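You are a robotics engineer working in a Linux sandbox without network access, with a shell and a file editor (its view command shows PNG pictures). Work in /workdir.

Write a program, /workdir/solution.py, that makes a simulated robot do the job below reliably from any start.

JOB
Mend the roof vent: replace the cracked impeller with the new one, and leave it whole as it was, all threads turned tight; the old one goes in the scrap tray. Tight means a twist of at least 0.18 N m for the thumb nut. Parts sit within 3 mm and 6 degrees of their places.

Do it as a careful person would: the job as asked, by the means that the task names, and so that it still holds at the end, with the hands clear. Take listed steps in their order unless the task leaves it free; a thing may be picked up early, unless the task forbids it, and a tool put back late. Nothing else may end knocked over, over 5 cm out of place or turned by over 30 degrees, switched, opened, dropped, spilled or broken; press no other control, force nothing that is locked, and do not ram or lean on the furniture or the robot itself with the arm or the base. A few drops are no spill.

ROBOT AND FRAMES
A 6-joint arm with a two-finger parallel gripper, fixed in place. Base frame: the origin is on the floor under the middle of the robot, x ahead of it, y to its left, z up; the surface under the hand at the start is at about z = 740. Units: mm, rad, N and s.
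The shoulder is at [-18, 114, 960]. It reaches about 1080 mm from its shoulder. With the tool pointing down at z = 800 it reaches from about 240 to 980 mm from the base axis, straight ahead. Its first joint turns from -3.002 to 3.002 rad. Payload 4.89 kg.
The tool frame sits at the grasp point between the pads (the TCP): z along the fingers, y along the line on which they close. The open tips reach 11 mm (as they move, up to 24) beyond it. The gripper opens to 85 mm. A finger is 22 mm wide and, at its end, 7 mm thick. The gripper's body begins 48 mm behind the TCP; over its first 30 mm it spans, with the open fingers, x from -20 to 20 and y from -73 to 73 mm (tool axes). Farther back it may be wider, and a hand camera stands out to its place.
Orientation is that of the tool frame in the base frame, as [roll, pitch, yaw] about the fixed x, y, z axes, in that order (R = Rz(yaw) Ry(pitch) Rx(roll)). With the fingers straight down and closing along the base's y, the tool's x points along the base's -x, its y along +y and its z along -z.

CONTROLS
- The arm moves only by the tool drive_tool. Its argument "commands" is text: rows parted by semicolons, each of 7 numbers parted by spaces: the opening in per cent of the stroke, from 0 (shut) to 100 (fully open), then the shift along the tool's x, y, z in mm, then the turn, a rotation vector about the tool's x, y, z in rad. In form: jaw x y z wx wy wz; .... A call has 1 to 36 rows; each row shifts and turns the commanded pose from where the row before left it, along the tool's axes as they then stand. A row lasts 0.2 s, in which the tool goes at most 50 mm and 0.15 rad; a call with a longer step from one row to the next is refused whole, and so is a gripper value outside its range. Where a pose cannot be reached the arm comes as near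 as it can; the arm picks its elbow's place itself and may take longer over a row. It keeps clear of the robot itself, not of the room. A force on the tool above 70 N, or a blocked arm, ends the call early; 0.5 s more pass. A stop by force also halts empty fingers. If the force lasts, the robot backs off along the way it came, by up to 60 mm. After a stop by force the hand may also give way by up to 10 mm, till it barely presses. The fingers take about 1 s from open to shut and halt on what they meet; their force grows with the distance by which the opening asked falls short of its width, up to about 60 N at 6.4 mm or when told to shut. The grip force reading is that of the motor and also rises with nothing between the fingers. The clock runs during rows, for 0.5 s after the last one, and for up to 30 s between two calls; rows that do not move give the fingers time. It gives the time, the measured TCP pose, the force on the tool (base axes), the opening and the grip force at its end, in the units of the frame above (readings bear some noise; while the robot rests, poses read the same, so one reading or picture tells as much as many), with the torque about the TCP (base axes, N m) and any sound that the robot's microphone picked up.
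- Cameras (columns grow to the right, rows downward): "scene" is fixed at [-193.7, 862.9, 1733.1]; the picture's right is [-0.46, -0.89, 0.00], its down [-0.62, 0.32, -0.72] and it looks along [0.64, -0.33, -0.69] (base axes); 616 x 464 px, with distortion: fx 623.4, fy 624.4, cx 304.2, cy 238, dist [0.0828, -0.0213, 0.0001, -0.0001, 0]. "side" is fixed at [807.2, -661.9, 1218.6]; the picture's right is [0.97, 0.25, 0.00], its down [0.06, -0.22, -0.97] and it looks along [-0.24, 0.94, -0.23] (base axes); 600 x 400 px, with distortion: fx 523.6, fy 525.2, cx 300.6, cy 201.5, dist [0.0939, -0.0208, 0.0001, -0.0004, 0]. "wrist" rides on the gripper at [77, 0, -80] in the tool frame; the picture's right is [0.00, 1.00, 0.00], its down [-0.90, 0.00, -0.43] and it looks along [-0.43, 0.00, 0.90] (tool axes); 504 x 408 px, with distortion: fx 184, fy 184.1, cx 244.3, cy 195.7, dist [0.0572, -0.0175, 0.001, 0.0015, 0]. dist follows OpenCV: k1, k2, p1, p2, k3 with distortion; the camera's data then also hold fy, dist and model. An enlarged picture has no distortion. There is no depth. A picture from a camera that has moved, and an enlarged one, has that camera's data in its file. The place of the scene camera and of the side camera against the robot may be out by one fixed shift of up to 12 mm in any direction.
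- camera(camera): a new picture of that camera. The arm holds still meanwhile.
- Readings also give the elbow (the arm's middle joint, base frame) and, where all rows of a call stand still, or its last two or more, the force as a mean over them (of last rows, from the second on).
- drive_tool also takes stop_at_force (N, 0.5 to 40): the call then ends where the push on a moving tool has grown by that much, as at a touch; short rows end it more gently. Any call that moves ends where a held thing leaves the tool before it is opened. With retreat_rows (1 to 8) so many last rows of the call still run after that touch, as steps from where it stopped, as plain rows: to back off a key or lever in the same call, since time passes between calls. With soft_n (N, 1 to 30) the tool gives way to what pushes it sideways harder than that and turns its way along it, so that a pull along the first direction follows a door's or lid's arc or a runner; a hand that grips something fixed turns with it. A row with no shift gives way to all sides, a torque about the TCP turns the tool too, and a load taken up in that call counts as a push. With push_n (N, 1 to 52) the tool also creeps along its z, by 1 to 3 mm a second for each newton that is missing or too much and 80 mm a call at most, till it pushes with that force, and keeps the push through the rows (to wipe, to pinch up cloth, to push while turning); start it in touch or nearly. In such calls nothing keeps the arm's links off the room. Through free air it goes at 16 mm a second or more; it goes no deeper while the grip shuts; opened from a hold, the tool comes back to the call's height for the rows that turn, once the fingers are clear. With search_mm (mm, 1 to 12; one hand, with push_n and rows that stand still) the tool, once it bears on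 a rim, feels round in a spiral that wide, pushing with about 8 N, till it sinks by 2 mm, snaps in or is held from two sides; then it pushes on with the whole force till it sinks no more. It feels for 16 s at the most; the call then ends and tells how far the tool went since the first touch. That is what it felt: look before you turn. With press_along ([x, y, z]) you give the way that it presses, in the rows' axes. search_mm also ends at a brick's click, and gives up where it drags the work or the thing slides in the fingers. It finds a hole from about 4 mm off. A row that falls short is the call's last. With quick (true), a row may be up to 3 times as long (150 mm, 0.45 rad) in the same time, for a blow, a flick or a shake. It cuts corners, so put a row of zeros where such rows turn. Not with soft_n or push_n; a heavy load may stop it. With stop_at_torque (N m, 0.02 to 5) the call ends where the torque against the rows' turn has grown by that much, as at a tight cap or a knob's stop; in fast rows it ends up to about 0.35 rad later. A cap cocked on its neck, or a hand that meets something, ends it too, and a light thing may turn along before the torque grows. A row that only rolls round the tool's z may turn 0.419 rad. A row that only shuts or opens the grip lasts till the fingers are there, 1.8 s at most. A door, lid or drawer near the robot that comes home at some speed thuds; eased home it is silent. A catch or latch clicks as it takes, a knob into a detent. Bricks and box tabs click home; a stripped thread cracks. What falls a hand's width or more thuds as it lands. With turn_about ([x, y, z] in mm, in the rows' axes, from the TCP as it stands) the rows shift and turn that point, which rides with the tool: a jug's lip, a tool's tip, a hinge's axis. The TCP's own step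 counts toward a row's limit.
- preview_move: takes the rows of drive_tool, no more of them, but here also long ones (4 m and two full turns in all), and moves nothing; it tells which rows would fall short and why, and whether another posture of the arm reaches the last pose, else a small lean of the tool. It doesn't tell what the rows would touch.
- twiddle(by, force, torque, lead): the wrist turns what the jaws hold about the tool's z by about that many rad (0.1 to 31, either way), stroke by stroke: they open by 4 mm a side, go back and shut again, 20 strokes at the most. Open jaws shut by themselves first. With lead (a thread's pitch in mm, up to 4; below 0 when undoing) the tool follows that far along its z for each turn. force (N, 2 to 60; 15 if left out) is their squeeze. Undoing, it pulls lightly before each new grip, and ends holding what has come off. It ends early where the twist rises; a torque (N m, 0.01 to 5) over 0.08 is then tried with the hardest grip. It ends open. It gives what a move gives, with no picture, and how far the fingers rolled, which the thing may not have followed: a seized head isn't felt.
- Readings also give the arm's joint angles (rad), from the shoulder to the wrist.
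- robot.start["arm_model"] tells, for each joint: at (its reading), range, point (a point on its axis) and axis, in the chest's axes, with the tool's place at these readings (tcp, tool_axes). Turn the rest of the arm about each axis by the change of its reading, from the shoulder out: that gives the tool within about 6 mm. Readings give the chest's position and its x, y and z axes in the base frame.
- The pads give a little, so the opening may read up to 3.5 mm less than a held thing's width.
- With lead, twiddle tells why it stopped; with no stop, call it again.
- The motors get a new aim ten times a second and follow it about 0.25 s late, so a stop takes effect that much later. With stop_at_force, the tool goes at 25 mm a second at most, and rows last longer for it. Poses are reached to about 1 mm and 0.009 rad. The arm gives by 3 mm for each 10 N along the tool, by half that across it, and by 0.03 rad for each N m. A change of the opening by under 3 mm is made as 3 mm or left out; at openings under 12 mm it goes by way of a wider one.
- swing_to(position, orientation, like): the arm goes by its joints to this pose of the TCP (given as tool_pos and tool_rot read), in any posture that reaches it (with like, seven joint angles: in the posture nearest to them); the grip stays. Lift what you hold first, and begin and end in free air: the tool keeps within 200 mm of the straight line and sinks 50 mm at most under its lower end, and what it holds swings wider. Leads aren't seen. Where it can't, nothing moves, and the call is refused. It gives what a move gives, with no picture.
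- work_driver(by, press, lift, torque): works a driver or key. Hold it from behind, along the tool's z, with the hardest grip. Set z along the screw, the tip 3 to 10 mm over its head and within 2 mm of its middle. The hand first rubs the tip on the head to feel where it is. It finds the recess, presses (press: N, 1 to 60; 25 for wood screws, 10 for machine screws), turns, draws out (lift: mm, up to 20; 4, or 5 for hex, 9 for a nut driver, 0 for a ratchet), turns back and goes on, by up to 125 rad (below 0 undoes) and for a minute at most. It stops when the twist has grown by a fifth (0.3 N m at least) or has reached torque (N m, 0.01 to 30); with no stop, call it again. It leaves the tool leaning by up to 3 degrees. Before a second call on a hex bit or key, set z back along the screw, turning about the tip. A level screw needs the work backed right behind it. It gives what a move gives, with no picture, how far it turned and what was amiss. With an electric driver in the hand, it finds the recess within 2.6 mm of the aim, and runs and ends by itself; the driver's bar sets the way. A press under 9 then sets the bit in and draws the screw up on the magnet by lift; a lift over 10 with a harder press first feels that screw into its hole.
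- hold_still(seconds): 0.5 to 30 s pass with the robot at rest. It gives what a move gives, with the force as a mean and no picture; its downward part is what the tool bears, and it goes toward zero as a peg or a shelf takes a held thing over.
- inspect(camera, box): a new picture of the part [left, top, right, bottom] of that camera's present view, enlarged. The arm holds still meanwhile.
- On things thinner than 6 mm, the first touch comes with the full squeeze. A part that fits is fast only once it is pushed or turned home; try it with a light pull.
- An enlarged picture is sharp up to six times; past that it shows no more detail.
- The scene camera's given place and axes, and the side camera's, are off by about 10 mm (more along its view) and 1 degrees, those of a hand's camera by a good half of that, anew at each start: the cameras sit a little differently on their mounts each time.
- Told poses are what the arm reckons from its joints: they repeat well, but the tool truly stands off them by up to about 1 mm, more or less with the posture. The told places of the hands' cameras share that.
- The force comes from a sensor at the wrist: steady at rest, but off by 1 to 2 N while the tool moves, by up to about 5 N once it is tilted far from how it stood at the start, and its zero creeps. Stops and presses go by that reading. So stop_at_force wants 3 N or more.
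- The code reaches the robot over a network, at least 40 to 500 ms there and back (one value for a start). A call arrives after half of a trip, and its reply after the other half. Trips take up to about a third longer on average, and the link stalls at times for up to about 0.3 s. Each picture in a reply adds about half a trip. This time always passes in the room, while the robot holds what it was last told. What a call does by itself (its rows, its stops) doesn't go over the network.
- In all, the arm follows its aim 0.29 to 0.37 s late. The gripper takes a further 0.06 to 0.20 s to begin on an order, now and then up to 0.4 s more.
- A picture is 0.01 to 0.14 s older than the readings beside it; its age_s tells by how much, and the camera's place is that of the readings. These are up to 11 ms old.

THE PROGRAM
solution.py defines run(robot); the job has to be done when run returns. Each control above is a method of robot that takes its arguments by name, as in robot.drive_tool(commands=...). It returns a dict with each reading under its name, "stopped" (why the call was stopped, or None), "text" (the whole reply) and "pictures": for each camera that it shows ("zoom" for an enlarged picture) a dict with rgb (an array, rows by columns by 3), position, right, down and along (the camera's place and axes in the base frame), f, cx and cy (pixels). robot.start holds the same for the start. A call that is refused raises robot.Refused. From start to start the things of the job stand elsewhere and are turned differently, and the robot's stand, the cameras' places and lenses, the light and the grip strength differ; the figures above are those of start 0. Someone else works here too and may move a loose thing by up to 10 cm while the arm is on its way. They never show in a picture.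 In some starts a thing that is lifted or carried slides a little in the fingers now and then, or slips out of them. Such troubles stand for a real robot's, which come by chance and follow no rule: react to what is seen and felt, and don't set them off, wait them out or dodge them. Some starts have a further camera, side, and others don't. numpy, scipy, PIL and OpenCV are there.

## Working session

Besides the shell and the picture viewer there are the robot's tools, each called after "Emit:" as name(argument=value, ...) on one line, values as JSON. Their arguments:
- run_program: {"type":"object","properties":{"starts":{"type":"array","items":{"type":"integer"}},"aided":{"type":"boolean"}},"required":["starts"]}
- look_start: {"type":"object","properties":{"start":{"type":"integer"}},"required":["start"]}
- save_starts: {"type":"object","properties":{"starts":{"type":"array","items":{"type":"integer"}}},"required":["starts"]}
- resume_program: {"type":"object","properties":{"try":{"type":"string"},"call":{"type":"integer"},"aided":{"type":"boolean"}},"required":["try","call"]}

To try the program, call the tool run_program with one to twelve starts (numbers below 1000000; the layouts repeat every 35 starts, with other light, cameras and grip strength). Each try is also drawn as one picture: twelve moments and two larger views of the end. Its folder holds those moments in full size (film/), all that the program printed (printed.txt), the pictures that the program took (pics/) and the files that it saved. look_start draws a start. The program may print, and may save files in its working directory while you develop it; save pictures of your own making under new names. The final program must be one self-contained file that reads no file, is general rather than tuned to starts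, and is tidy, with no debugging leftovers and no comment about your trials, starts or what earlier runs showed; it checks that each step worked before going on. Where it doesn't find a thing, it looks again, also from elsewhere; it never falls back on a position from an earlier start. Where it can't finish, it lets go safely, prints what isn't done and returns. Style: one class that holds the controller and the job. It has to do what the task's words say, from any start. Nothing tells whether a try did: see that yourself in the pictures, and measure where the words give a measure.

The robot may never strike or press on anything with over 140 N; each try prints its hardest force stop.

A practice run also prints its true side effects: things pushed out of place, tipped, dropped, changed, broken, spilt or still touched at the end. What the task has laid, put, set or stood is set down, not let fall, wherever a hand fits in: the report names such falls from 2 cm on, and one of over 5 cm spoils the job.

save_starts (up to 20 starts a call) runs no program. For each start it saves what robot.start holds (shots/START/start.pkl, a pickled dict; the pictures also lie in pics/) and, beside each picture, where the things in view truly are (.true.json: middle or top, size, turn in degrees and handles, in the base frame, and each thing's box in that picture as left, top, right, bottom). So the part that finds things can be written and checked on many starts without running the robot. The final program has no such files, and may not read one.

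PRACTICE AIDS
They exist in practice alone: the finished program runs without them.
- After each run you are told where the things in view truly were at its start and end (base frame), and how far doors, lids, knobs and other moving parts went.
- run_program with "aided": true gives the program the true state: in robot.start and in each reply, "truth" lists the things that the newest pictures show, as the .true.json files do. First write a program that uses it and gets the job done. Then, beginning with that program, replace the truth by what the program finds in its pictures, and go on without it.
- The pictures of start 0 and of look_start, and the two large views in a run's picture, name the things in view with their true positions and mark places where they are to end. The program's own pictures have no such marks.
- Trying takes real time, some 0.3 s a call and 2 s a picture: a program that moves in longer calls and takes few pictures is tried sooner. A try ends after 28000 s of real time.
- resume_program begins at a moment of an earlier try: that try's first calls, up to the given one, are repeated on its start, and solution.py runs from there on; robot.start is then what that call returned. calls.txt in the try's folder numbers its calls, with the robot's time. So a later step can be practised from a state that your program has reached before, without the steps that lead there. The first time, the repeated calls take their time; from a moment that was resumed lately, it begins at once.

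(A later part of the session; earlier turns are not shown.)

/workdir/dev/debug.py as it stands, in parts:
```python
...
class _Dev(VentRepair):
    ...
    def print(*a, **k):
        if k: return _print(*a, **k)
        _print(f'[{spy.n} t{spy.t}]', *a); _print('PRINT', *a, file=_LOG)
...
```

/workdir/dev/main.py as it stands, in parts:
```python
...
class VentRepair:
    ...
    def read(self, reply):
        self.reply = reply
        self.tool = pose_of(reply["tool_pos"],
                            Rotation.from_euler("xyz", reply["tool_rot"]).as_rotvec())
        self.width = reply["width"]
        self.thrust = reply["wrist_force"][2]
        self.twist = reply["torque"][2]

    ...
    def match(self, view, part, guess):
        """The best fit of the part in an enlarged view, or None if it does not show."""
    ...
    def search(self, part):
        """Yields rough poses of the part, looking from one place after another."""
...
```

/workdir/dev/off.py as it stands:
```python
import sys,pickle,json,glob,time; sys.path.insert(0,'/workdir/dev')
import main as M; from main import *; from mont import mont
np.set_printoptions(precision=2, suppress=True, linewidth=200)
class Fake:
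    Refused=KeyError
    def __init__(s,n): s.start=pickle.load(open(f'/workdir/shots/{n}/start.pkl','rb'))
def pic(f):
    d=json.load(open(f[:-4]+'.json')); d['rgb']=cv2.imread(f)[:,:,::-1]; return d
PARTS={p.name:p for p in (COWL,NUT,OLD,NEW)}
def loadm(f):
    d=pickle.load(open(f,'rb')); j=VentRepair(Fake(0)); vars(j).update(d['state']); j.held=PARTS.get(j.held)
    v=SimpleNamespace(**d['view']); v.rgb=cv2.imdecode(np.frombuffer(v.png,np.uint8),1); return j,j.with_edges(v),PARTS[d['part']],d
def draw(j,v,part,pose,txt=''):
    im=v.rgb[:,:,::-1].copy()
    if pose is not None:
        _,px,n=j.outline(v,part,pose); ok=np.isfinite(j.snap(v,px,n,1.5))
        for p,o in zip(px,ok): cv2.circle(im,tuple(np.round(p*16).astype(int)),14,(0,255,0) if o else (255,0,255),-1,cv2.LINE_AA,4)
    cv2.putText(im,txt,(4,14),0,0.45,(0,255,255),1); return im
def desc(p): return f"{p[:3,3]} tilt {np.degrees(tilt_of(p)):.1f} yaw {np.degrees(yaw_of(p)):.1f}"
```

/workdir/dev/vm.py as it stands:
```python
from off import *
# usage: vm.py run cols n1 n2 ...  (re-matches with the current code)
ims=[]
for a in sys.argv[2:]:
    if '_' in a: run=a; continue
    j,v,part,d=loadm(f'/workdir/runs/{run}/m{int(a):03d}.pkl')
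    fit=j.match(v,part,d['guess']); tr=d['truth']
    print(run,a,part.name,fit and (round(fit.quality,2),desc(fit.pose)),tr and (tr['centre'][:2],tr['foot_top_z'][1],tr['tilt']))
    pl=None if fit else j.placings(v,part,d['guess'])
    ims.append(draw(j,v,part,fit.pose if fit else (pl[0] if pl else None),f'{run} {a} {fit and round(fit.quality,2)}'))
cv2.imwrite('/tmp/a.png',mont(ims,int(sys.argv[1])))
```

Emit:
run_program(starts=[141,142,143,144,145,146,147,148], aided=true)

```text
start 141: the program ran to its end; ended at 451 s after 266 calls; force stops 0; side effects: none; picture: runs/032_start141/film.png
truly, at the start (base frame, mm): new impeller middle [357.0, 739.0, 759.0], turned -54.0 degrees; vent cowl middle [491.0, 612.0, 831.0], turned -45.0 degrees; cracked impeller middle [492.0, 611.0, 795.0], turned -45.0 degrees; scrap top [619.0, 470.0, 744.0], turned -45.0 degrees
truly, at the end (base frame, mm): new impeller middle [405.0, 527.0, 767.0], turned 120.0 degrees; thumb nut middle [303.0, 584.0, 747.0], turned -29.0 degrees; vent cowl middle [337.0, 457.0, 782.0], turned 7.0 degrees; cracked impeller middle [618.0, 475.0, 763.0], turned -172.0 degrees; scrap top [619.0, 470.0, 744.0], turned -45.0 degrees; scrap tray middle [619.0, 470.0, 755.0], turned -45.0 degrees; lock collar middle [686.0, 318.0, 748.0], turned -45.0 degrees; lock collar middle [733.0, 365.0, 748.0], turned -45.0 degrees; leaflet middle [626.0, 832.0, 873.0], turned -47.0 degrees
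[149 t257.1] DROP cracked impeller 71 -> r 204 z 23 tilt 9
[181 t316.1]     True o[forced drop]o
[204 t353.4] DROP new impeller 87 -> r 121 z 27 tilt 139
[264 t440.9]     False w[forced drop]the new impeller is nowhere to be seen

start 142: the program ran to its end; ended at 420 s after 226 calls; force stops 0; side effects: none; picture: runs/032_start142/film.png
truly, at the start (base frame, mm): new impeller middle [538.0, 726.0, 759.0], turned 45.0 degrees; vent cowl middle [703.0, 612.0, 831.0], turned -45.0 degrees; cracked impeller middle [704.0, 611.0, 795.0], turned -45.0 degrees; scrap top [831.0, 471.0, 744.0], turned -45.0 degrees
truly, at the end (base frame, mm): new impeller middle [704.0, 613.0, 795.0], turned 99.0 degrees; thumb nut middle [529.0, 559.0, 747.0], turned -34.0 degrees; vent cowl middle [566.0, 424.0, 782.0], turned -52.0 degrees; cracked impeller middle [832.0, 475.0, 763.0], turned -42.0 degrees; scrap top [831.0, 471.0, 744.0], turned -45.0 degrees; scrap tray middle [831.0, 471.0, 755.0], turned -45.0 degrees; leaflet middle [930.0, 728.0, 873.0], turned -50.0 degrees; lock collar middle [898.0, 319.0, 748.0], turned -45.0 degrees
[152 t275.1] DROP cracked impeller 82 -> r 173 z 18 tilt 0
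[178 t322.6]     True o[forced drop]o
[203 t366.3] DROP new impeller 104 -> r 124 z 22 tilt 10
[224 t413.8]     True w[forced drop]w

start 143: the program ran to its end; ended at 473 s after 250 calls; force stops 0; side effects: none; picture: runs/032_start143/film.png
truly, at the start (base frame, mm): new impeller middle [410.0, 746.0, 759.0], turned 128.0 degrees; vent cowl middle [562.0, 682.0, 831.0], turned -45.0 degrees; cracked impeller middle [563.0, 681.0, 795.0], turned -45.0 degrees; scrap top [689.0, 541.0, 744.0], turned -45.0 degrees
truly, at the end (base frame, mm): new impeller middle [410.0, 746.0, 759.0], turned 128.0 degrees; thumb nut middle [417.0, 599.0, 747.0], turned -32.0 degrees; vent cowl middle [458.0, 451.0, 782.0], turned -52.0 degrees; cracked impeller middle [445.0, 562.0, 762.0], turned -64.0 degrees; scrap top [689.0, 541.0, 744.0], turned -45.0 degrees; scrap tray middle [689.0, 541.0, 755.0], turned -45.0 degrees; lock collar middle [757.0, 389.0, 748.0], turned -45.0 degrees; leaflet middle [762.0, 849.0, 873.0], turned -30.0 degrees; lock collar middle [803.0, 436.0, 748.0], turned -45.0 degrees
[154 t278.1] DROP cracked impeller 80 -> r 168 z 22 tilt 139
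[248 t450.2]     False o[forced drop]the cracked impeller is nowhere to be seen

start 144: the program ran to its end; ended at 547 s after 272 calls; force stops 0; side effects: none; picture: runs/032_start144/film.png
truly, at the start (base frame, mm): new impeller middle [558.0, 758.0, 759.0], turned 161.0 degrees; vent cowl middle [703.0, 612.0, 831.0], turned -45.0 degrees; cracked impeller middle [704.0, 611.0, 795.0], turned -45.0 degrees; scrap top [831.0, 471.0, 744.0], turned -45.0 degrees
truly, at the end (base frame, mm): new impeller middle [676.0, 616.0, 799.0], turned 118.0 degrees; thumb nut middle [517.0, 580.0, 747.0], turned -34.0 degrees; vent cowl middle [563.0, 432.0, 782.0], turned -51.0 degrees; cracked impeller middle [832.0, 474.0, 763.0], turned -76.0 degrees; scrap top [831.0, 471.0, 744.0], turned -45.0 degrees; scrap tray middle [831.0, 471.0, 755.0], turned -45.0 degrees; lock collar middle [898.0, 319.0, 748.0], turned -45.0 degrees
[149 t301.4] DROP cracked impeller 108 -> r 131 z 25 tilt 9
[177 t355.1]     True o[forced drop]o
[202 t403.6] DROP new impeller 9 -> r 28 z 60 tilt 66
[270 t540.2]     False w[forced drop]the new impeller is nowhere to be seen

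start 145: the program ran to its end; ended at 475 s after 246 calls; force stops 0; side effects: none; picture: runs/032_start145/film.png
truly, at the start (base frame, mm): new impeller middle [450.0, 483.0, 759.0], turned 97.0 degrees; vent cowl middle [668.0, 506.0, 831.0], turned -45.0 degrees; cracked impeller middle [669.0, 505.0, 795.0], turned -45.0 degrees; scrap top [795.0, 364.0, 744.0], turned -45.0 degrees
truly, at the end (base frame, mm): new impeller middle [450.0, 483.0, 759.0], turned 97.0 degrees; thumb nut middle [545.0, 605.0, 747.0], turned -27.0 degrees; vent cowl middle [541.0, 313.0, 782.0], turned -55.0 degrees; cracked impeller middle [654.0, 476.0, 799.0], turned -28.0 degrees; scrap top [795.0, 364.0, 744.0], turned -45.0 degrees; scrap tray middle [795.0, 364.0, 755.0], turned -45.0 degrees; leaflet middle [861.0, 672.0, 873.0], turned -45.0 degrees
[150 t279.1] DROP cracked impeller 10 -> r 33 z 59 tilt 91
[244 t452.8]     False o[forced drop]the cracked impeller is nowhere to be seen

start 146: the program ran to its end; ended at 602 s after 275 calls; force stops 0; side effects: rv worn was dropped, not set down; picture: runs/032_start146/film.png
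truly, at the start (base frame, mm): new impeller middle [510.0, 721.0, 759.0], turned -9.0 degrees; vent cowl middle [668.0, 647.0, 831.0], turned -45.0 degrees; cracked impeller middle [669.0, 646.0, 795.0], turned -45.0 degrees; scrap top [795.0, 506.0, 744.0], turned -45.0 degrees
truly, at the end (base frame, mm): new impeller middle [510.0, 721.0, 759.0], turned -9.0 degrees; thumb nut middle [504.0, 584.0, 747.0], turned -34.0 degrees; vent cowl middle [544.0, 444.0, 782.0], turned -52.0 degrees; cracked impeller middle [570.0, 567.0, 762.0], turned -94.0 degrees; scrap top [795.0, 506.0, 744.0], turned -45.0 degrees; scrap tray middle [795.0, 506.0, 755.0], turned -45.0 degrees; lock collar middle [863.0, 354.0, 748.0], turned -45.0 degrees; leaflet middle [846.0, 834.0, 873.0], turned -34.0 degrees
[153 t327.5] DROP cracked impeller 104 -> r 127 z 23 tilt 9
[273 t584.5]     False o[forced drop]the cracked impeller is nowhere to be seen

start 147: the program ran to its end; ended at 470 s after 250 calls; force stops 0; side effects: none; picture: runs/032_start147/film.png
truly, at the start (base frame, mm): new impeller middle [509.0, 692.0, 759.0], turned 0.0 degrees; vent cowl middle [704.0, 612.0, 831.0], turned -45.0 degrees; cracked impeller middle [705.0, 611.0, 795.0], turned -45.0 degrees; scrap top [831.0, 470.0, 744.0], turned -45.0 degrees
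truly, at the end (base frame, mm): new impeller middle [509.0, 692.0, 759.0], turned 0.0 degrees; thumb nut middle [525.0, 567.0, 747.0], turned -35.0 degrees; vent cowl middle [569.0, 428.0, 782.0], turned -51.0 degrees; cracked impeller middle [674.0, 614.0, 803.0], turned 24.0 degrees; scrap top [831.0, 470.0, 744.0], turned -45.0 degrees; scrap tray middle [831.0, 470.0, 755.0], turned -45.0 degrees; lock collar middle [898.0, 318.0, 748.0], turned -45.0 degrees
[152 t274.2] DROP cracked impeller 13 -> r 31 z 63 tilt 76
[248 t446.9]     False o[forced drop]the cracked impeller is nowhere to be seen

start 148: the program ran to its end; ended at 393 s after 228 calls; force stops 0; side effects: none; picture: runs/032_start148/film.png
truly, at the start (base frame, mm): new impeller middle [529.0, 698.0, 759.0], turned 96.0 degrees; vent cowl middle [704.0, 612.0, 831.0], turned -45.0 degrees; cracked impeller middle [705.0, 611.0, 795.0], turned -45.0 degrees; scrap top [831.0, 470.0, 744.0], turned -45.0 degrees
truly, at the end (base frame, mm): new impeller middle [704.0, 613.0, 795.0], turned 99.0 degrees; thumb nut middle [517.0, 580.0, 747.0], turned -32.0 degrees; vent cowl middle [556.0, 435.0, 782.0], turned -50.0 degrees; cracked impeller middle [833.0, 472.0, 763.0], turned -21.0 degrees; scrap top [831.0, 470.0, 744.0], turned -45.0 degrees; scrap tray middle [831.0, 470.0, 755.0], turned -45.0 degrees; leaflet middle [824.0, 806.0, 873.0], turned -39.0 degrees; lock collar middle [898.0, 318.0, 748.0], turned -45.0 degrees
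[152 t260.4] DROP cracked impeller 101 -> r 108 z 24 tilt 14
[180 t307.5]     True o[forced drop]o
[203 t344.6] DROP new impeller 90 -> r 125 z 23 tilt 9
[226 t388.6]     True w[forced drop]w
```

```bash
cd /workdir/runs; python3 - <<'EOF'
import glob,re,numpy as np
for f in sorted(glob.glob('0[23]*/log.txt')):
    L=open(f).read().split('\n'); vent=None; last=None
    for i,l in enumerate(L):
        m=re.search(r'ADJUST \[\s*([\d.]+)\s+([\d.]+)',l)
        if m: vent=np.array([float(m[1]),float(m[2])])
        m=re.match(r'(\d+) t([\d.]+) (\S+) \[([\d.]+), ([\d.]+), ([\d.]+)\]',l)
        if m and m[3].endswith('close_on/jaws'): last=(float(m[2]),np.array([float(m[k]) for k in (4,5,6)]))
        if m and 'the hel' in l and 'injected' not in l and '_drop' not in m[3] and last:
            p=np.array([float(m[k]) for k in (4,5,6)]); part=re.search('Setback: the (.{7})',' '.join(L[i:i+3]))
            print(f[:12],part and part[1],m[3][:22].ljust(22),re.search(r'row \d+',l)[0].ljust(6),'dt %.1f'%(float(m[2])-last[0]),'up %.0f moved %.0f r %.0f'%(p[2]-last[1][2],np.hypot(*(p-last[1])[:2]),np.hypot(*(p[:2]-vent))))
EOF
tac 032_start146/log.txt | sed -n '1,/_drop/p' | tac | grep -E "MATCH|scout|PRINT" | head -9 | cut -c1-200
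```

```text
020_start12/ arm was let_go/rise/move       row 3  dt 17.5 up -15 moved 232 r 232
020_start12/ new imp take/rise/move         row 6  dt 1.6 up 101 moved 0 r 187
020_start4/l cowl sl take/rise/move         row 5  dt 6.5 up 51 moved 1 r 0
020_start4/l thumb n park/travel/move       row 20 dt 16.3 up 19 moved 157 r 157
021_start15/ thumb n park/travel/move       row 14 dt 16.1 up 20 moved 83 r 83
021_start19/ cowl sl take/rise/move         row 5  dt 7.4 up 51 moved 1 r 1
022_start15/ thumb n lower_onto_vent/travel row 11 dt 3.6 up 97 moved 235 r 9
023_start32/ cowl sl lower_onto_vent/travel row 5  dt 2.5 up 101 moved 22 r 208
023_start37/ thumb n park/set_down/feel     row 5  dt 18.7 up -57 moved 174 r 174
023_start37/ thumb n lower_onto_vent/travel row 8  dt 3.2 up 98 moved 136 r 61
024_start101 None stats/rise/move        row 5  dt 1.3 up 97 moved 0 r 121
024_start104 None stats/rise/move        row 5  dt 1.5 up 85 moved 1 r 95
026_start126 cowl sl carry_over/travel/move row 10 dt 9.5 up 52 moved 231 r 231
026_start127 cowl sl park/set_down/feel     row 7  dt 12.7 up -29 moved 236 r 235
028_start130 thumb n topple/travel/move     row 5  dt 1.4 up 98 moved 1 r 227
028_start130 thumb n topple/travel/move     row 4  dt 1.3 up 98 moved 0 r 224
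031_start131 cowl sl carry_over/travel/move row 3  dt 7.3 up 52 moved 1 r 1
031_start131 thumb n topple/travel/move     row 5  dt 1.8 up 100 moved 3 r 162
031_start134 thumb n carry_over/travel/move row 10 dt 10.6 up 86 moved 146 r 161
031_start134 thumb n carry_over/travel/move row 5  dt 9.8 up 81 moved 10 r 36
031_start134 thumb n carry_over/travel/move row 5  dt 2.4 up 99 moved 8 r 332
031_start134 thumb n carry_over/travel/move row 5  dt 2.6 up 99 moved 3 r 343
031_start134 thumb n topple/travel/move     row 4  dt 1.6 up 98 moved 0 r 284
031_start135 cowl sl carry_over/travel/move row 13 dt 9.7 up 8 moved 234 r 234
031_start135 thumb n carry_over/travel/move row 5  dt 2.5 up 97 moved 22 r 146
031_start135 thumb n bring/stand_on_edge/mo row 16 dt 3.7 up 19 moved 29 r 249
031_start135 thumb n carry_over/travel/move row 5  dt 9.1 up 85 moved 4 r 30
031_start139 thumb n topple/travel/move     row 5  dt 1.6 up 96 moved 4 r 189
032_start143 cowl sl park/set_down/feel     row 4  dt 10.9 up -16 moved 240 r 240
PRINT DROP cracked impeller 104 -> r 127 z 23 tilt 9
PRINT Setback: the forced drop
156 t333.8 scout/travel/move [530.2, 559.1, 939.1] [3.138, -0.002, -2.452] F [0.0, 0.1, 0.5] Tz 0.0 w 45.2
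  MATCH#22 157 cracked impeller wrist held=False guess [577.22 596.9  776.9 ] -> None cpu 2.3 TRUE [570.0, 567.0] 791.0 tilt 9 yaw -94.0
  MATCH#23 160 cracked impeller wrist held=False guess [575.6  572.07 776.9 ] -> None cpu 2.2 TRUE [570.0, 567.0] 791.0 tilt 9 yaw -94.0
  MATCH#24 161 cracked impeller wrist held=False guess [667.6  648.07 812.9 ] -> None cpu 2.4 TRUE [570.0, 567.0] 791.0 tilt 9 yaw -94.0
  MATCH#25 162 cracked impeller wrist held=False guess [695.6  680.07 776.9 ] -> None cpu 2.4 TRUE [570.0, 567.0] 791.0 tilt 9 yaw -94.0
  MATCH#26 163 cracked impeller wrist held=False guess [431.6  836.07 776.9 ] -> None cpu 2.6 TRUE [570.0, 567.0] 791.0 tilt 9 yaw -94.0
  MATCH#27 164 cracked impeller wrist held=False guess [499.6  940.07 776.9 ] -> None cpu 2.2 TRUE [570.0, 567.0] 791.0 tilt 9 yaw -94.0
```

```bash
cd /workdir/dev; python3 vm.py 3 032_start146 22 23 032_start141 $(grep -A400 "DROP new" ../runs/032_start141/log.txt | grep -m1 -o "MATCH#[0-9]*" | cut -c7-) 032_start144 $(grep -A400 "DROP new" ../runs/032_start144/log.txt | grep -m1 -o "MATCH#[0-9]*" | cut -c7-) 032_start145 22 032_start143 22
```

```text
032_start146 22 cracked impeller None ([570.0, 567.0], 791.0, 9)
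032_start146 23 cracked impeller None ([570.0, 567.0], 791.0, 9)
032_start141 33 new impeller None ([405.0, 527.0], 821.0, 139)
032_start144 30 new impeller None ([676.0, 616.0], 863.0, 66)
032_start145 22 cracked impeller None ([654.0, 476.0], 863.0, 91)
032_start143 22 cracked impeller None ([445.0, 562.0], 819.0, 139)
```

View /tmp/a.png

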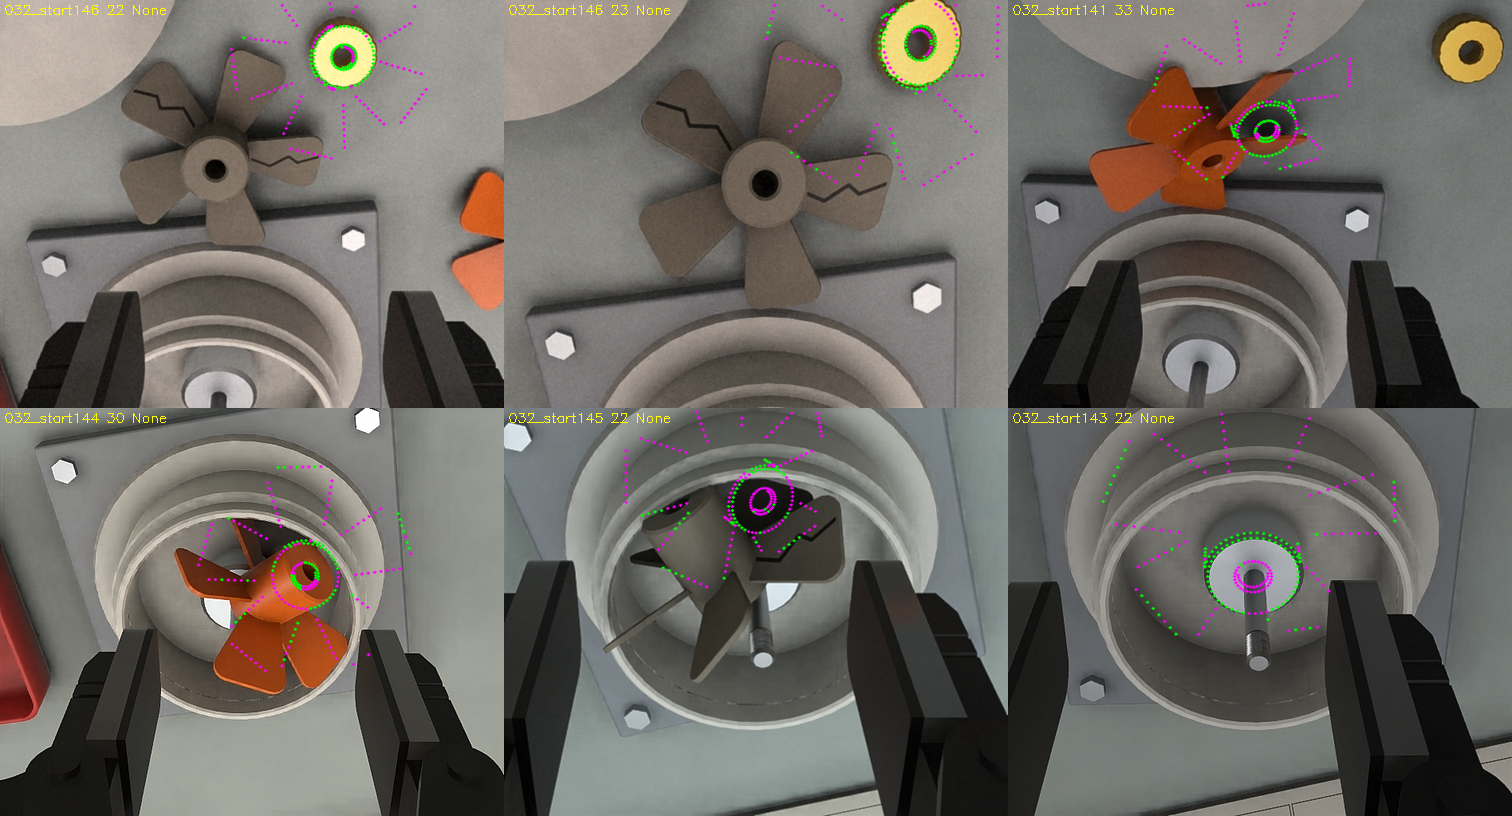

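```bash
cd /workdir; ls; ls dev; wc -l dev/main.py; sed -n 1,480p dev/main.py
```

```text
dev
pics
runs
shots
solution.py
start0
a.png
base.py
build.sh
debug.py
e1.py
e10.py
e11.py
e12.py
e13.py
e14.py
e2.py
e3.py
e4.py
e5.py
e6.py
e7.py
e8.py
e9.py
ed.py
ev.py
fitlib.py
m_scene_0.png
m_scene_18.png
m_scene_27.png
m_scene_9.png
m_wrist_0.png
m_wrist_18.png
m_wrist_27.png
m_wrist_9.png
main.py
main_v1.py
main_v2.py
main_v3.py
mm.py
mont.py
off.py
t1.py
t2.py
t3.py
t4.py
t5.py
t6.py
t7.py
t8.py
t9.py
vc.py
vm.py
1363 dev/main.py
"""Mend the roof vent: cowl off, nut off, impellers swapped, nut tight, cowl snapped on.

Lengths are in mm, angles in rad, poses are 4 x 4 matrices in the base frame. A part's own
frame sits in the middle of its top face, with z up along its axis.
"""
from collections import namedtuple
from functools import partial
from itertools import chain, product
from types import SimpleNamespace

import cv2
import numpy as np
from numpy.linalg import inv, norm
from scipy.optimize import least_squares
from scipy.spatial.transform import Rotation

# radius and height: the whole part. waist: its width where it is gripped. gape: the opening with
# which the fingers come down. bite: how far their tips reach down it. play: how far waist and bite
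# may be off. rings: its circular edges as (radius, height, the half that shows). skirt: what
# stands out below. hues: its colour in degrees, or None for dull and dark.
Part = namedtuple("Part", "name radius height waist gape bite play rings skirt hues")
BORE = ((5.3, 0, "all"), (4.3, -1.1, "far"))
BORED_TOP = BORE + ((13, 0, "all"), (14, -1.1, "near"))
KNOB = ((13.1, 0, "all"), (14.9, -2.2, "far"), (14.9, -21.4, "near"))
RED, ORANGE, BRASS, GLARING_BRASS = (-20, 9), (9, 30), (31, 65), (50, 65)
COWL = Part("cowl", 74, 85, 30, 46, 19, 3.5, KNOB, "rim", None)
OLD = Part("cracked impeller", 47, 38, 28, 44, 16, 3.5, BORED_TOP, "blades", None)
NEW = Part("new impeller", 47, 38, 28, 44, 16, 3.5, BORED_TOP, "blades", ORANGE)
NUT = Part("thumb nut", 14, 13, 28, 44, 11, 3.5, BORED_TOP + ((14, -12.5, "near"),), None, BRASS)
# The nut as it may lie after a fall. Its underside has no chamfer. On its edge or sunk in the
# housing, its frame sits in its middle, with y along the line on which the fingers are to close.
UPTURNED_NUT = NUT._replace(rings=BORE + ((13.85, 0, "all"), (14, -12, "near")))
EDGEWISE_NUT = NUT._replace(waist=13, gape=25, bite=-4, play=6, rings=())
SUNKEN_NUT = NUT._replace(waist=20, gape=36, bite=3, play=11, rings=())
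COWL_RIM = -36.4
BLADE_GAP = 2 * np.pi / 5
BLADE_ROOT, BLADE_TIP, BLADE_LEVEL, BLADE_TWIST = (14, 8.7), (46, 16.8), -28.3, 0.394

# Heights over the bench: the top of each part in its place, and the vent's own features.
SEAT = {COWL: 133, NUT: 87, OLD: 74, NEW: 74}
SPINDLE_TIP, THREAD_START, HOUSING_TOP, PLATE_TOP = 84, 81.3, 60, 10
HOUSING_RADIUS, HOUSING_BORE, BLADE_FOOT = 66, 52, 39
TRAY_SIDE, TRAY_RIM, TRAY_FLOOR = 140, 30, 4
PLACARD_GAP, PLACARD_SLOPE = 105, 0.3  # it stands behind the vent and leans away
PITCH = 1.25
TIGHT = 0.32  # N m
PUSH_LIMIT = 52  # N

STROKE = 85
SWING = 2.7  # the wrist's roll to either side of its middle
MAX_STRETCH = 808  # from shoulder to wrist, short of a straight elbow
TOOL_DOWN = np.diag([-1.0, 1.0, -1.0, 1.0])
UP = np.array([0.0, 0.0, 1.0])
HEADROOM, ROOM = 13, 12  # the gaps wanted under a load and beside the hand
LOOKOUT = 200  # the TCP's height over the bench for a look from above
CELL = 4
COMPASS = np.arange(32) * np.pi / 16
ATTEMPTS = 9


def pose_of(position=(0, 0, 0), turn=(0, 0, 0)):
    """The pose with this position and rotation vector."""
    pose = np.eye(4)
    pose[:3, :3] = Rotation.from_rotvec(turn).as_matrix()
    pose[:3, 3] = position
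    return pose


def raised(pose, height):
    return pose_of(height * UP) @ pose


def apply(pose, points):
    return points @ pose[:3, :3].T + pose[:3, 3]


def wrap(angle, period=2 * np.pi):
    return (angle + period / 2) % period - period / 2


def tilt_and_yaw(pose):
    """Splits a rotation into a yaw and the level rotation vector that tilts it afterwards."""
    axis = np.cross(UP, pose[:3, 2])
    tilt = axis * np.arctan2(norm(axis), pose[2, 2]) / max(norm(axis), 1e-9)
    level = pose_of(turn=-tilt) @ pose
    return tilt, np.arctan2(level[1, 0], level[0, 0])


def tilt_of(pose):
    return norm(tilt_and_yaw(pose)[0])


def yaw_of(pose):
    return tilt_and_yaw(pose)[1]


def tip_reach(width):
    """How far the fingertips stand beyond the TCP at this opening."""
    return np.interp(width, (0, 28, 40, 60, 85), (24, 23.5, 22.3, 19, 11))


def hand_points(opening):
    """Points through the fingers, the gap between them, the gripper's body and its camera."""
    half = opening / 2
    sections = ((11, half + 7, 23), (10, half + 14, 16), (11, half + 14, -2), (14, half + 30, -19),
                (20, half + 42, -45), (20, 72, -72), (42, 45, -85), (45, 45, -160), (65, 65, -240))
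    return np.array([(x * wide, y * long, z) for wide, long, z in sections
                     for x in np.linspace(-1, 1, 5) for y in np.linspace(-1, 1, 11)]
                    + [(x, y, -58) for x in (60, 80, 100) for y in (-20, 0, 20)])


def arc(radius, height, angles):
    """Points and tangents of a level circle."""
    cos, sin, zero = np.cos(angles), np.sin(angles), np.zeros_like(angles)
    return np.c_[radius * cos, radius * sin, height + zero], np.c_[-sin, cos, zero]


def line(start, end, count):
    """Points and tangents of a straight edge, short of its corners."""
    start, span = np.asarray(start, float), np.subtract(end, start)
    shares = np.linspace(0.2, 0.8, count)[:, None]
    return start + shares * span, np.tile(span / norm(span), (count, 1))


def project(view, points):
    seen = apply(inv(view.pose), points)
    flat = seen[..., :2] / np.maximum(seen[..., 2:], 1)
    square = np.minimum((flat ** 2).sum(-1, keepdims=True), 4)
    return flat * (1 + view.dist[0] * square + view.dist[1] * square ** 2) * view.f + view.centre


def sample(image, pixels):
    """The image at a two-dimensional array of pixels."""
    return cv2.remap(image, pixels.astype(np.float32), None, cv2.INTER_LINEAR)


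def extents(pixels):
    """How far the pixels reach in each direction of the compass."""
    return (pixels @ np.array([np.cos(COMPASS), np.sin(COMPASS)])).max(0)


def ring_mean(image, inner, outer):
    """The mean of a top view between these distances from each of its points."""
    offsets = CELL * np.arange(-(outer // CELL), outer // CELL + 1)
    distance = np.hypot(*np.meshgrid(offsets, offsets))
    ring = (distance >= inner) & (distance < outer)
    return cv2.filter2D(image.astype(np.float32), -1, ring / ring.sum())


def has_hue(rgb, hues, saturation=0.33):
    hsv = cv2.cvtColor(rgb.astype(np.float32) / 255, cv2.COLOR_RGB2HSV)
    hue = wrap(hsv[..., 0], 360)
    return (hue > hues[0]) & (hue <= hues[1]) & (hsv[..., 1] > saturation) & (hsv[..., 2] > 0.12)


class VentRepair:
    """The arm's controller, its eyes and the job. A step that fails raises RuntimeError."""

    def __init__(self, robot):
        self.robot = robot
        self.troubles = RuntimeError, robot.Refused
        self.read(robot.start)
        self.aim = self.tool.copy()  # the commanded pose
        self.opening = 100.0
        self.arm_axis = np.add(robot.start["chest position"], robot.start["arm_model"]["point"][0])
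        self.mount = np.eye(4)  # the wrist camera's true pose in its told one
        self.lenses = {name: self.view_of(name, picture)
                       for name, picture in robot.start["pictures"].items()}
        self.told_mount = inv(self.tool) @ self.lenses["wrist"].told
        self.bench = 740.0
        self.vent = None  # the spindle's axis, at the height of the bench
        self.tray = None
        self.where = {}  # each part's last known pose
        self.shape = {part: part for part in SEAT}  # each part as it lies
        self.held = None
        self.grip = None  # the held part's pose in the tool frame
        self.floor = None  # map of the free bench
        self.blade_yaw = None
        self.placed = set()  # parts that the hand has put in their final places
        self.fallen = set()  # parts whose pose is only a guess
        self.snags = []  # where the fingertips have met something
        self.idle_twist = self.twist

    # ---- Arm ----

    def read(self, reply):
        self.reply = reply
        self.tool = pose_of(reply["tool_pos"],
                            Rotation.from_euler("xyz", reply["tool_rot"]).as_rotvec())
        self.width = reply["width"]
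        self.thrust = reply["wrist_force"][2]
        self.twist = reply["torque"][2]

    def follow(self, path, **guard):
        """Runs through the poses, one a row. Returns whether it was stopped on the way."""
        for first in range(0, len(path), 36):
            poses = [self.aim] + path[first:first + 36]
            rows = []
            for before, after in zip(poses, poses[1:]):
                step = inv(before) @ after
                row = [self.opening, *step[:3, 3], *Rotation.from_matrix(step[:3, :3]).as_rotvec()]
                rows.append(" ".join(f"{value:.5f}" for value in row))
            self.read(self.robot.drive_tool(commands="; ".join(rows), **guard))
            self.aim = poses[-1].copy()
            stopped = self.reply["stopped"] or ""
            if "row's line" in stopped:
                way = np.linspace(poses[0][:3, 3], poses[-1][:3, 3], 500)
                self.aim[:3, 3] = way[norm(way - self.tool[:3, 3], axis=1).argmin()]
            elif stopped or "out of reach" in self.reply["text"]:
                self.aim = self.tool.copy()
            if self.held and self.width < self.held.waist / 4:
                part, self.held = self.held, None
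                self.where[part] = self.landing(part, self.tool @ self.grip)
                self.fallen.add(part)
                raise RuntimeError(f"the {part.name} slipped out of the fingers")
            if stopped:
                return True
        return False

    def rest(self):
        self.follow([self.aim] * 3)

    def jaws(self, width):
        self.opening = 100 * width / STROKE
        self.follow([self.aim])

    def facing(self, position):
        """The heading of the arm's plane with the wrist over this position."""
        x, y = (position - self.arm_axis)[:2]
        return np.arctan2(y, x) - np.arcsin(134 / max(np.hypot(x, y), 200))

    def stretch(self, pose):
        """The distance from the shoulder to the first wrist joint at this tool pose."""
        wrist = pose[:3, 3] - 242 * pose[:3, 2]
        facing = self.facing(wrist)
        ahead = np.array([np.cos(facing), np.sin(facing), 0])
        lean = np.arctan2(pose[:3, 2] @ ahead, -pose[2, 2])
        wrist -= self.arm_axis
        return np.hypot(wrist @ ahead - 100 * np.cos(lean), wrist[2] - 100 * np.sin(lean))

    def within_reach(self, pose):
        """The pose, leaning outward about the TCP as far as it takes to reach it."""
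        facing = self.facing(pose[:3, 3])
        for lean in np.arange(0, 0.8, 0.02):
            leaning = pose_of(turn=lean * np.array([np.sin(facing), -np.cos(facing), 0])) @ pose
            leaning[:3, 3] = pose[:3, 3]
            if self.stretch(leaning) <= MAX_STRETCH:
                return leaning
        raise RuntimeError("a place is out of reach")

    def pointing_down(self, position, roll=0.0, lean=0.0):
        """The tool at this position, its camera toward the robot unless it is rolled."""
        heading = self.facing(position) + roll
        return pose_of(position, heading * UP) @ pose_of(turn=(0, -lean, 0)) @ TOOL_DOWN

    def roll_of(self, pose):
        return wrap(yaw_of(pose @ TOOL_DOWN) - self.facing(pose[:3, 3]))

    def leg(self, start, end):
        """Poses from start to end, eased in and out, with the wrist inside its range."""
        ends = np.array([[*pose[:3, 3], *tilt_and_yaw(pose @ TOOL_DOWN)[0],
                          self.facing(pose[:3, 3]) + self.roll_of(pose)] for pose in (start, end)])
        span = ends[1] - ends[0]
        rows = max(norm(span[:3]) / 36, (norm(span[3:6]) + abs(span[6])) / 0.11)
        shares = np.linspace(0, 1, int(rows) + 2)[1:]
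        shares -= 0.3 * np.sin(2 * np.pi * shares) / (2 * np.pi)
        return [pose_of(state[:3], state[3:6]) @ pose_of(turn=state[6] * UP) @ TOOL_DOWN
                for state in ends[0] + shares[:, None] * span]

    def move(self, *stations):
        """Goes through free air by way of the stations and comes to rest at the last."""
        path = [self.aim]
        for station in stations:
            path += self.leg(path[-1], station) + [station]
        goal, path = path[-1], path[1:]
        for tolerance in (1.4, 1.4, 3):
            if self.follow(path + [goal]) and (self.held or "left" not in self.reply["stopped"]):
                raise RuntimeError("the arm was stopped: " + self.reply["stopped"])
            miss = inv(goal) @ self.tool
            turn = Rotation.from_matrix(miss[:3, :3]).as_rotvec()
            if norm(miss[:3, 3]) < tolerance and norm(turn) < 0.01 * tolerance:
                self.aim = goal @ pose_of(0.2 * miss[:3, 3], 0.2 * turn)
                return
            if norm(self.reply["wrist_force"]) > 10:
                raise RuntimeError("the hand met something on its way")
            self.rest()
            self.aim = self.tool.copy()
            path = self.leg(self.aim, goal) + [goal]
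        raise RuntimeError("the arm did not get to its goal")

    def travel_height(self):
        """The TCP's height at which the hand and its load pass over everything."""
        tops = [pose[2, 3] for part, pose in self.where.items() if part != self.held]
        top = max(tops + [self.bench + (SPINDLE_TIP if self.where else SEAT[COWL])])
        hang = self.tool[2, 3] - self.underside() if self.held else tip_reach(0)
        return top + hang + HEADROOM

    def travel(self, goal):
        """Goes up, across and down to the goal; straight there if it lies above or below."""
        stations = []
        if norm(goal[:2, 3] - self.aim[:2, 3]) > (5 if self.held else 20):
            height = self.travel_height()
            stations = [raised(pose, height - pose[2, 3]) for pose in (self.aim, goal)
                        if pose[2, 3] < height - 1]
        self.move(*map(self.within_reach, stations + [goal]))

    def feel(self, shift, step=1.5):
        """Shifts the hand slowly until it touches something. Returns whether it did."""
        shares = np.linspace(0, 1, int(norm(shift) / step) + 2)[1:]
        return self.follow([pose_of(share * shift) @ self.aim for share in shares], stop_at_force=4)

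    def nudge(self, height):
        """Aims higher or lower, whatever the hand bears on, and reads the force at rest."""
        shares = np.linspace(0, 1, int(abs(height) / 2) + 2)[1:]
        self.follow([raised(self.aim, share * height) for share in (*shares, 1, 1)])

    def spin(self, angle, step, pitch=0.0, axis=None, **guard):
        """Turns the hand anticlockwise, seen from above, about its own axis or the one given."""
        axis = self.aim @ TOOL_DOWN if axis is None else axis
        offset = inv(axis) @ self.aim
        angles = np.linspace(0, angle, int(abs(angle) / step) + 2)[1:]
        return self.follow([axis @ pose_of(pitch * a / (2 * np.pi) * UP, a * UP) @ offset
                            for a in angles], **guard)

    # ---- Pictures ----

    def view_of(self, camera, picture):
        told = np.eye(4)
        told[:3] = np.array([picture[key] for key in ("right", "down", "along", "position")]).T
        return SimpleNamespace(
            camera=camera, rgb=np.ascontiguousarray(picture["rgb"]), told=told,
            pose=told @ self.mount if camera == "wrist" else told,
            f=np.array([picture["f"], picture.get("fy", picture["f"])]),
            centre=np.array([picture["cx"], picture["cy"]]), dist=picture.get("dist", (0, 0)))

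    def look(self, camera="wrist"):
        return self.view_of(camera, self.robot.camera(camera=camera)["pictures"][camera])

    def zoom(self, camera, point, radius):
        """An enlarged view of the ball with this radius about the point, with its edges."""
        lens = self.lenses[camera]
        if camera == "wrist":
            lens.pose = self.tool @ self.told_mount @ self.mount
        size = np.array(lens.rgb.shape[1::-1])
        depth = max(apply(inv(lens.pose), point)[2], radius)
        half = size / 2 * np.clip(2 * lens.f[1] * radius / depth / size[1], 1 / 7, 1)
        middle = np.clip(project(lens, point), half, size - half)
        box = [int(round(value)) for value in (*(middle - half), *(middle + half))]
        view = self.view_of(camera, self.robot.inspect(camera=camera, box=box)["pictures"]["zoom"])
        return self.with_edges(view)

    @staticmethod
    def with_edges(view):
        """Adds the colour structure tensor, as (xx, yy, xy), and the level of its noise."""
        smooth = cv2.GaussianBlur(16 * np.sqrt(view.rgb.astype(np.float32)), (0, 0), 1.2)
        dx, dy = (cv2.Sobel(smooth, cv2.CV_32F, *order) / 8 for order in ((1, 0), (0, 1)))
        view.tensor = np.dstack([(dx * dx).sum(2), (dy * dy).sum(2), (dx * dy).sum(2)])
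        view.noise = 2.5 * np.median(view.tensor[..., :2].sum(2)) + 0.2
        xx, yy, xy = cv2.split(view.tensor)
        field = np.dstack([xx - yy, 2 * xy]) / (xx + yy + 4 * view.noise)[..., None]
        view.field = cv2.GaussianBlur(field.astype(np.float32), (0, 0), 2)
        return view

    def in_sight(self, view, points):
        """Which of the points are in the picture and not behind the gripper."""
        pixels = project(view, points)
        shown = ((pixels > 3) & (pixels < np.array(view.rgb.shape[1::-1]) - 4)).all(-1)
        if view.camera != "wrist":
            return shown
        eye = apply(inv(self.tool), view.pose[:3, 3])
        rays = apply(inv(self.tool), points) - eye
        for plane in (13, 0, -13):
            share = (plane - eye[0]) / np.minimum(rays[..., 0], -1e-6)
            aside = abs(eye[1] + share * rays[..., 1]) - self.width / 2
            behind = tip_reach(self.width) + 2 - eye[2] - share * rays[..., 2]
            shown &= ~((share < 1) & (behind > 0) & ((aside > -0.7) | (behind > 50))
                       & (aside < 16 + 1.3 * behind))
        return shown

    def top_view(self, view, centre, height, reach):
        """Grid points on a level square, their colours in the view, and which of them show."""
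        steps = np.arange(-reach, reach + 1, CELL, dtype=float)
        points = np.dstack([*np.meshgrid(centre[0] + steps, centre[1] + steps),
                            np.full((len(steps),) * 2, height)])
        return points, sample(view.rgb, project(view, points)), self.in_sight(view, points)

    # ---- Fitting a part's edges to a picture ----

    @staticmethod
    def core_edges(part, eye):
        """Points and tangents of the edges of the gripped cylinder, seen from the eye."""
        toward, distance = np.arctan2(eye[1], eye[0]), np.hypot(eye[0], eye[1])
        edges = []
        for radius, height, half in part.rings:
            near = np.arccos(min(radius / distance, 1))
            span = {"all": (0, 6.15), "near": (-0.9 * near, 0.9 * near),
                    "far": (near, 2 * np.pi - near)}[half]
            if span[1] > span[0]:
                count = int((span[1] - span[0]) * np.sqrt(radius) * 2) + 2
                edges.append(arc(radius, height, toward + np.linspace(*span, count)))
        radius = part.waist / 2
        if distance > 2 * radius:
            flanks = toward + np.arccos(radius / distance) * np.array([-1, 1])
            edges += [line(top, top - part.bite * UP, 6) for top in arc(radius, -1, flanks)[0]]
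        return edges

    @staticmethod
    def outer_edges(part, eye):
        """The same for the cowl's rim or an impeller's blades."""
        if not part.skirt:
            return []
        if part.skirt == "rim":
            return [arc(part.radius, COWL_RIM, np.arange(0, 6.28, 0.07))]
        corners = np.array([(r, side * w, 0) for (r, w), side in
                            ((BLADE_ROOT, -1), (BLADE_TIP, -1), (BLADE_TIP, 1), (BLADE_ROOT, 1))])
        edges = []
        for angle in np.arange(5) * BLADE_GAP:
            blade = pose_of(BLADE_LEVEL * UP, angle * UP) @ pose_of(turn=(BLADE_TWIST, 0, 0))
            outline = apply(blade, corners)
            edges += [line(start, end, 8) for start, end in zip(outline, outline[1:])]
        points, tangents = map(np.vstack, zip(*edges))
        to_hub_top = (eye - points) * (-points[:, 2:] / (eye[2] - points[:, 2:]))
        shown = np.all([norm((points + share * to_hub_top)[:, :2], axis=1) > part.waist / 2 + 1
                        for share in (0.25, 0.5, 0.75, 1)], axis=0)
        return [(points[shown], tangents[shown])]

    def outline(self, view, part, pose, core=True, outer=True):
        """The visible edge points of a part at this pose, with their pixels and normals."""
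        eye = apply(inv(pose), view.pose[:3, 3])
        edges = (self.core_edges(part, eye) if core else []) + (
            self.outer_edges(part, eye) if outer else [])
        points, tangents = map(np.vstack, zip(*edges))
        shown = self.in_sight(view, apply(pose, points))
        points, tangents = points[shown], tangents[shown]
        pixels = project(view, apply(pose, points))
        along = project(view, apply(pose, points + 0.1 * tangents)) - pixels
        normals = along[:, ::-1] * (1, -1) / (norm(along, axis=1, keepdims=True) + 1e-9)
        return points, pixels, normals

    @staticmethod
    def snap(view, pixels, normals, window):
        """The way along each normal to the nearest clear edge; nan where there is none."""
        if not len(pixels):
            return np.zeros(0)
        offsets = np.arange(-window - 1, window + 1.1, 0.5)
        tensor = sample(view.tensor, pixels[:, None] + offsets[:, None] * normals[:, None])
        x, y = normals.T
        across = np.einsum("nkc,cn->nk", tensor, [x * x, y * y, 2 * x * y])
        left, middle, right = across[:, :-2], across[:, 1:-1], across[:, 2:]
        peak = ((middle > left) & (middle >= right) & (middle > view.noise)
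                & (middle > 0.7 * tensor[:, 1:-1, :2].sum(2)))
        exact = offsets[1:-1] + 0.25 * (right - left) / np.maximum(2 * middle - left - right, 1e-9)
        merit = peak * middle / (middle + 4 * view.noise) / (1 + (offsets[1:-1] / window) ** 2)
        best = np.arange(len(pixels)), merit.argmax(1)
        return np.where(peak[best], exact[best], np.nan)

    def refine(self, view, part, pose, windows, outer):
        """Draws the pose onto the picture's edges. Returns it with its matches and quality."""
        free = np.array([1, 1, outer and part.skirt == "blades"])  # a round outline tells no yaw
        for window in windows:
            points, pixels, normals = self.outline(view, part, pose, outer=outer)
            offsets = self.snap(view, pixels, normals, window)
            good = np.isfinite(offsets)
            if good.sum() < 30:
                return None
            points, normals = points[good], normals[good]
            pixels = pixels[good] + offsets[good, None] * normals

            def misfit(change):
                moved = apply(pose @ pose_of(change[:3], change[3:] * free), points)
                return np.r_[((project(view, moved) - pixels) * normals).sum(1),
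                             change * (0.02, 0.02, 0.02, 2, 2, 2)]

            solution = least_squares(misfit, np.zeros(6), loss="cauchy", f_scale=window / 3,
                                     x_scale="jac", max_nfev=12)
            pose = pose @ pose_of(solution.x[:3], solution.x[3:] * free)
        tolerance = max(1.4, 0.3 * view.f[0] / norm(pose[:3, 3] - view.pose[:3, 3]))
        quality = (abs(solution.fun[:-6]) < tolerance).sum() / len(good)
        return SimpleNamespace(model=part, pose=pose, quality=quality, view=view,
                               points=points, pixels=pixels, normals=normals)
```

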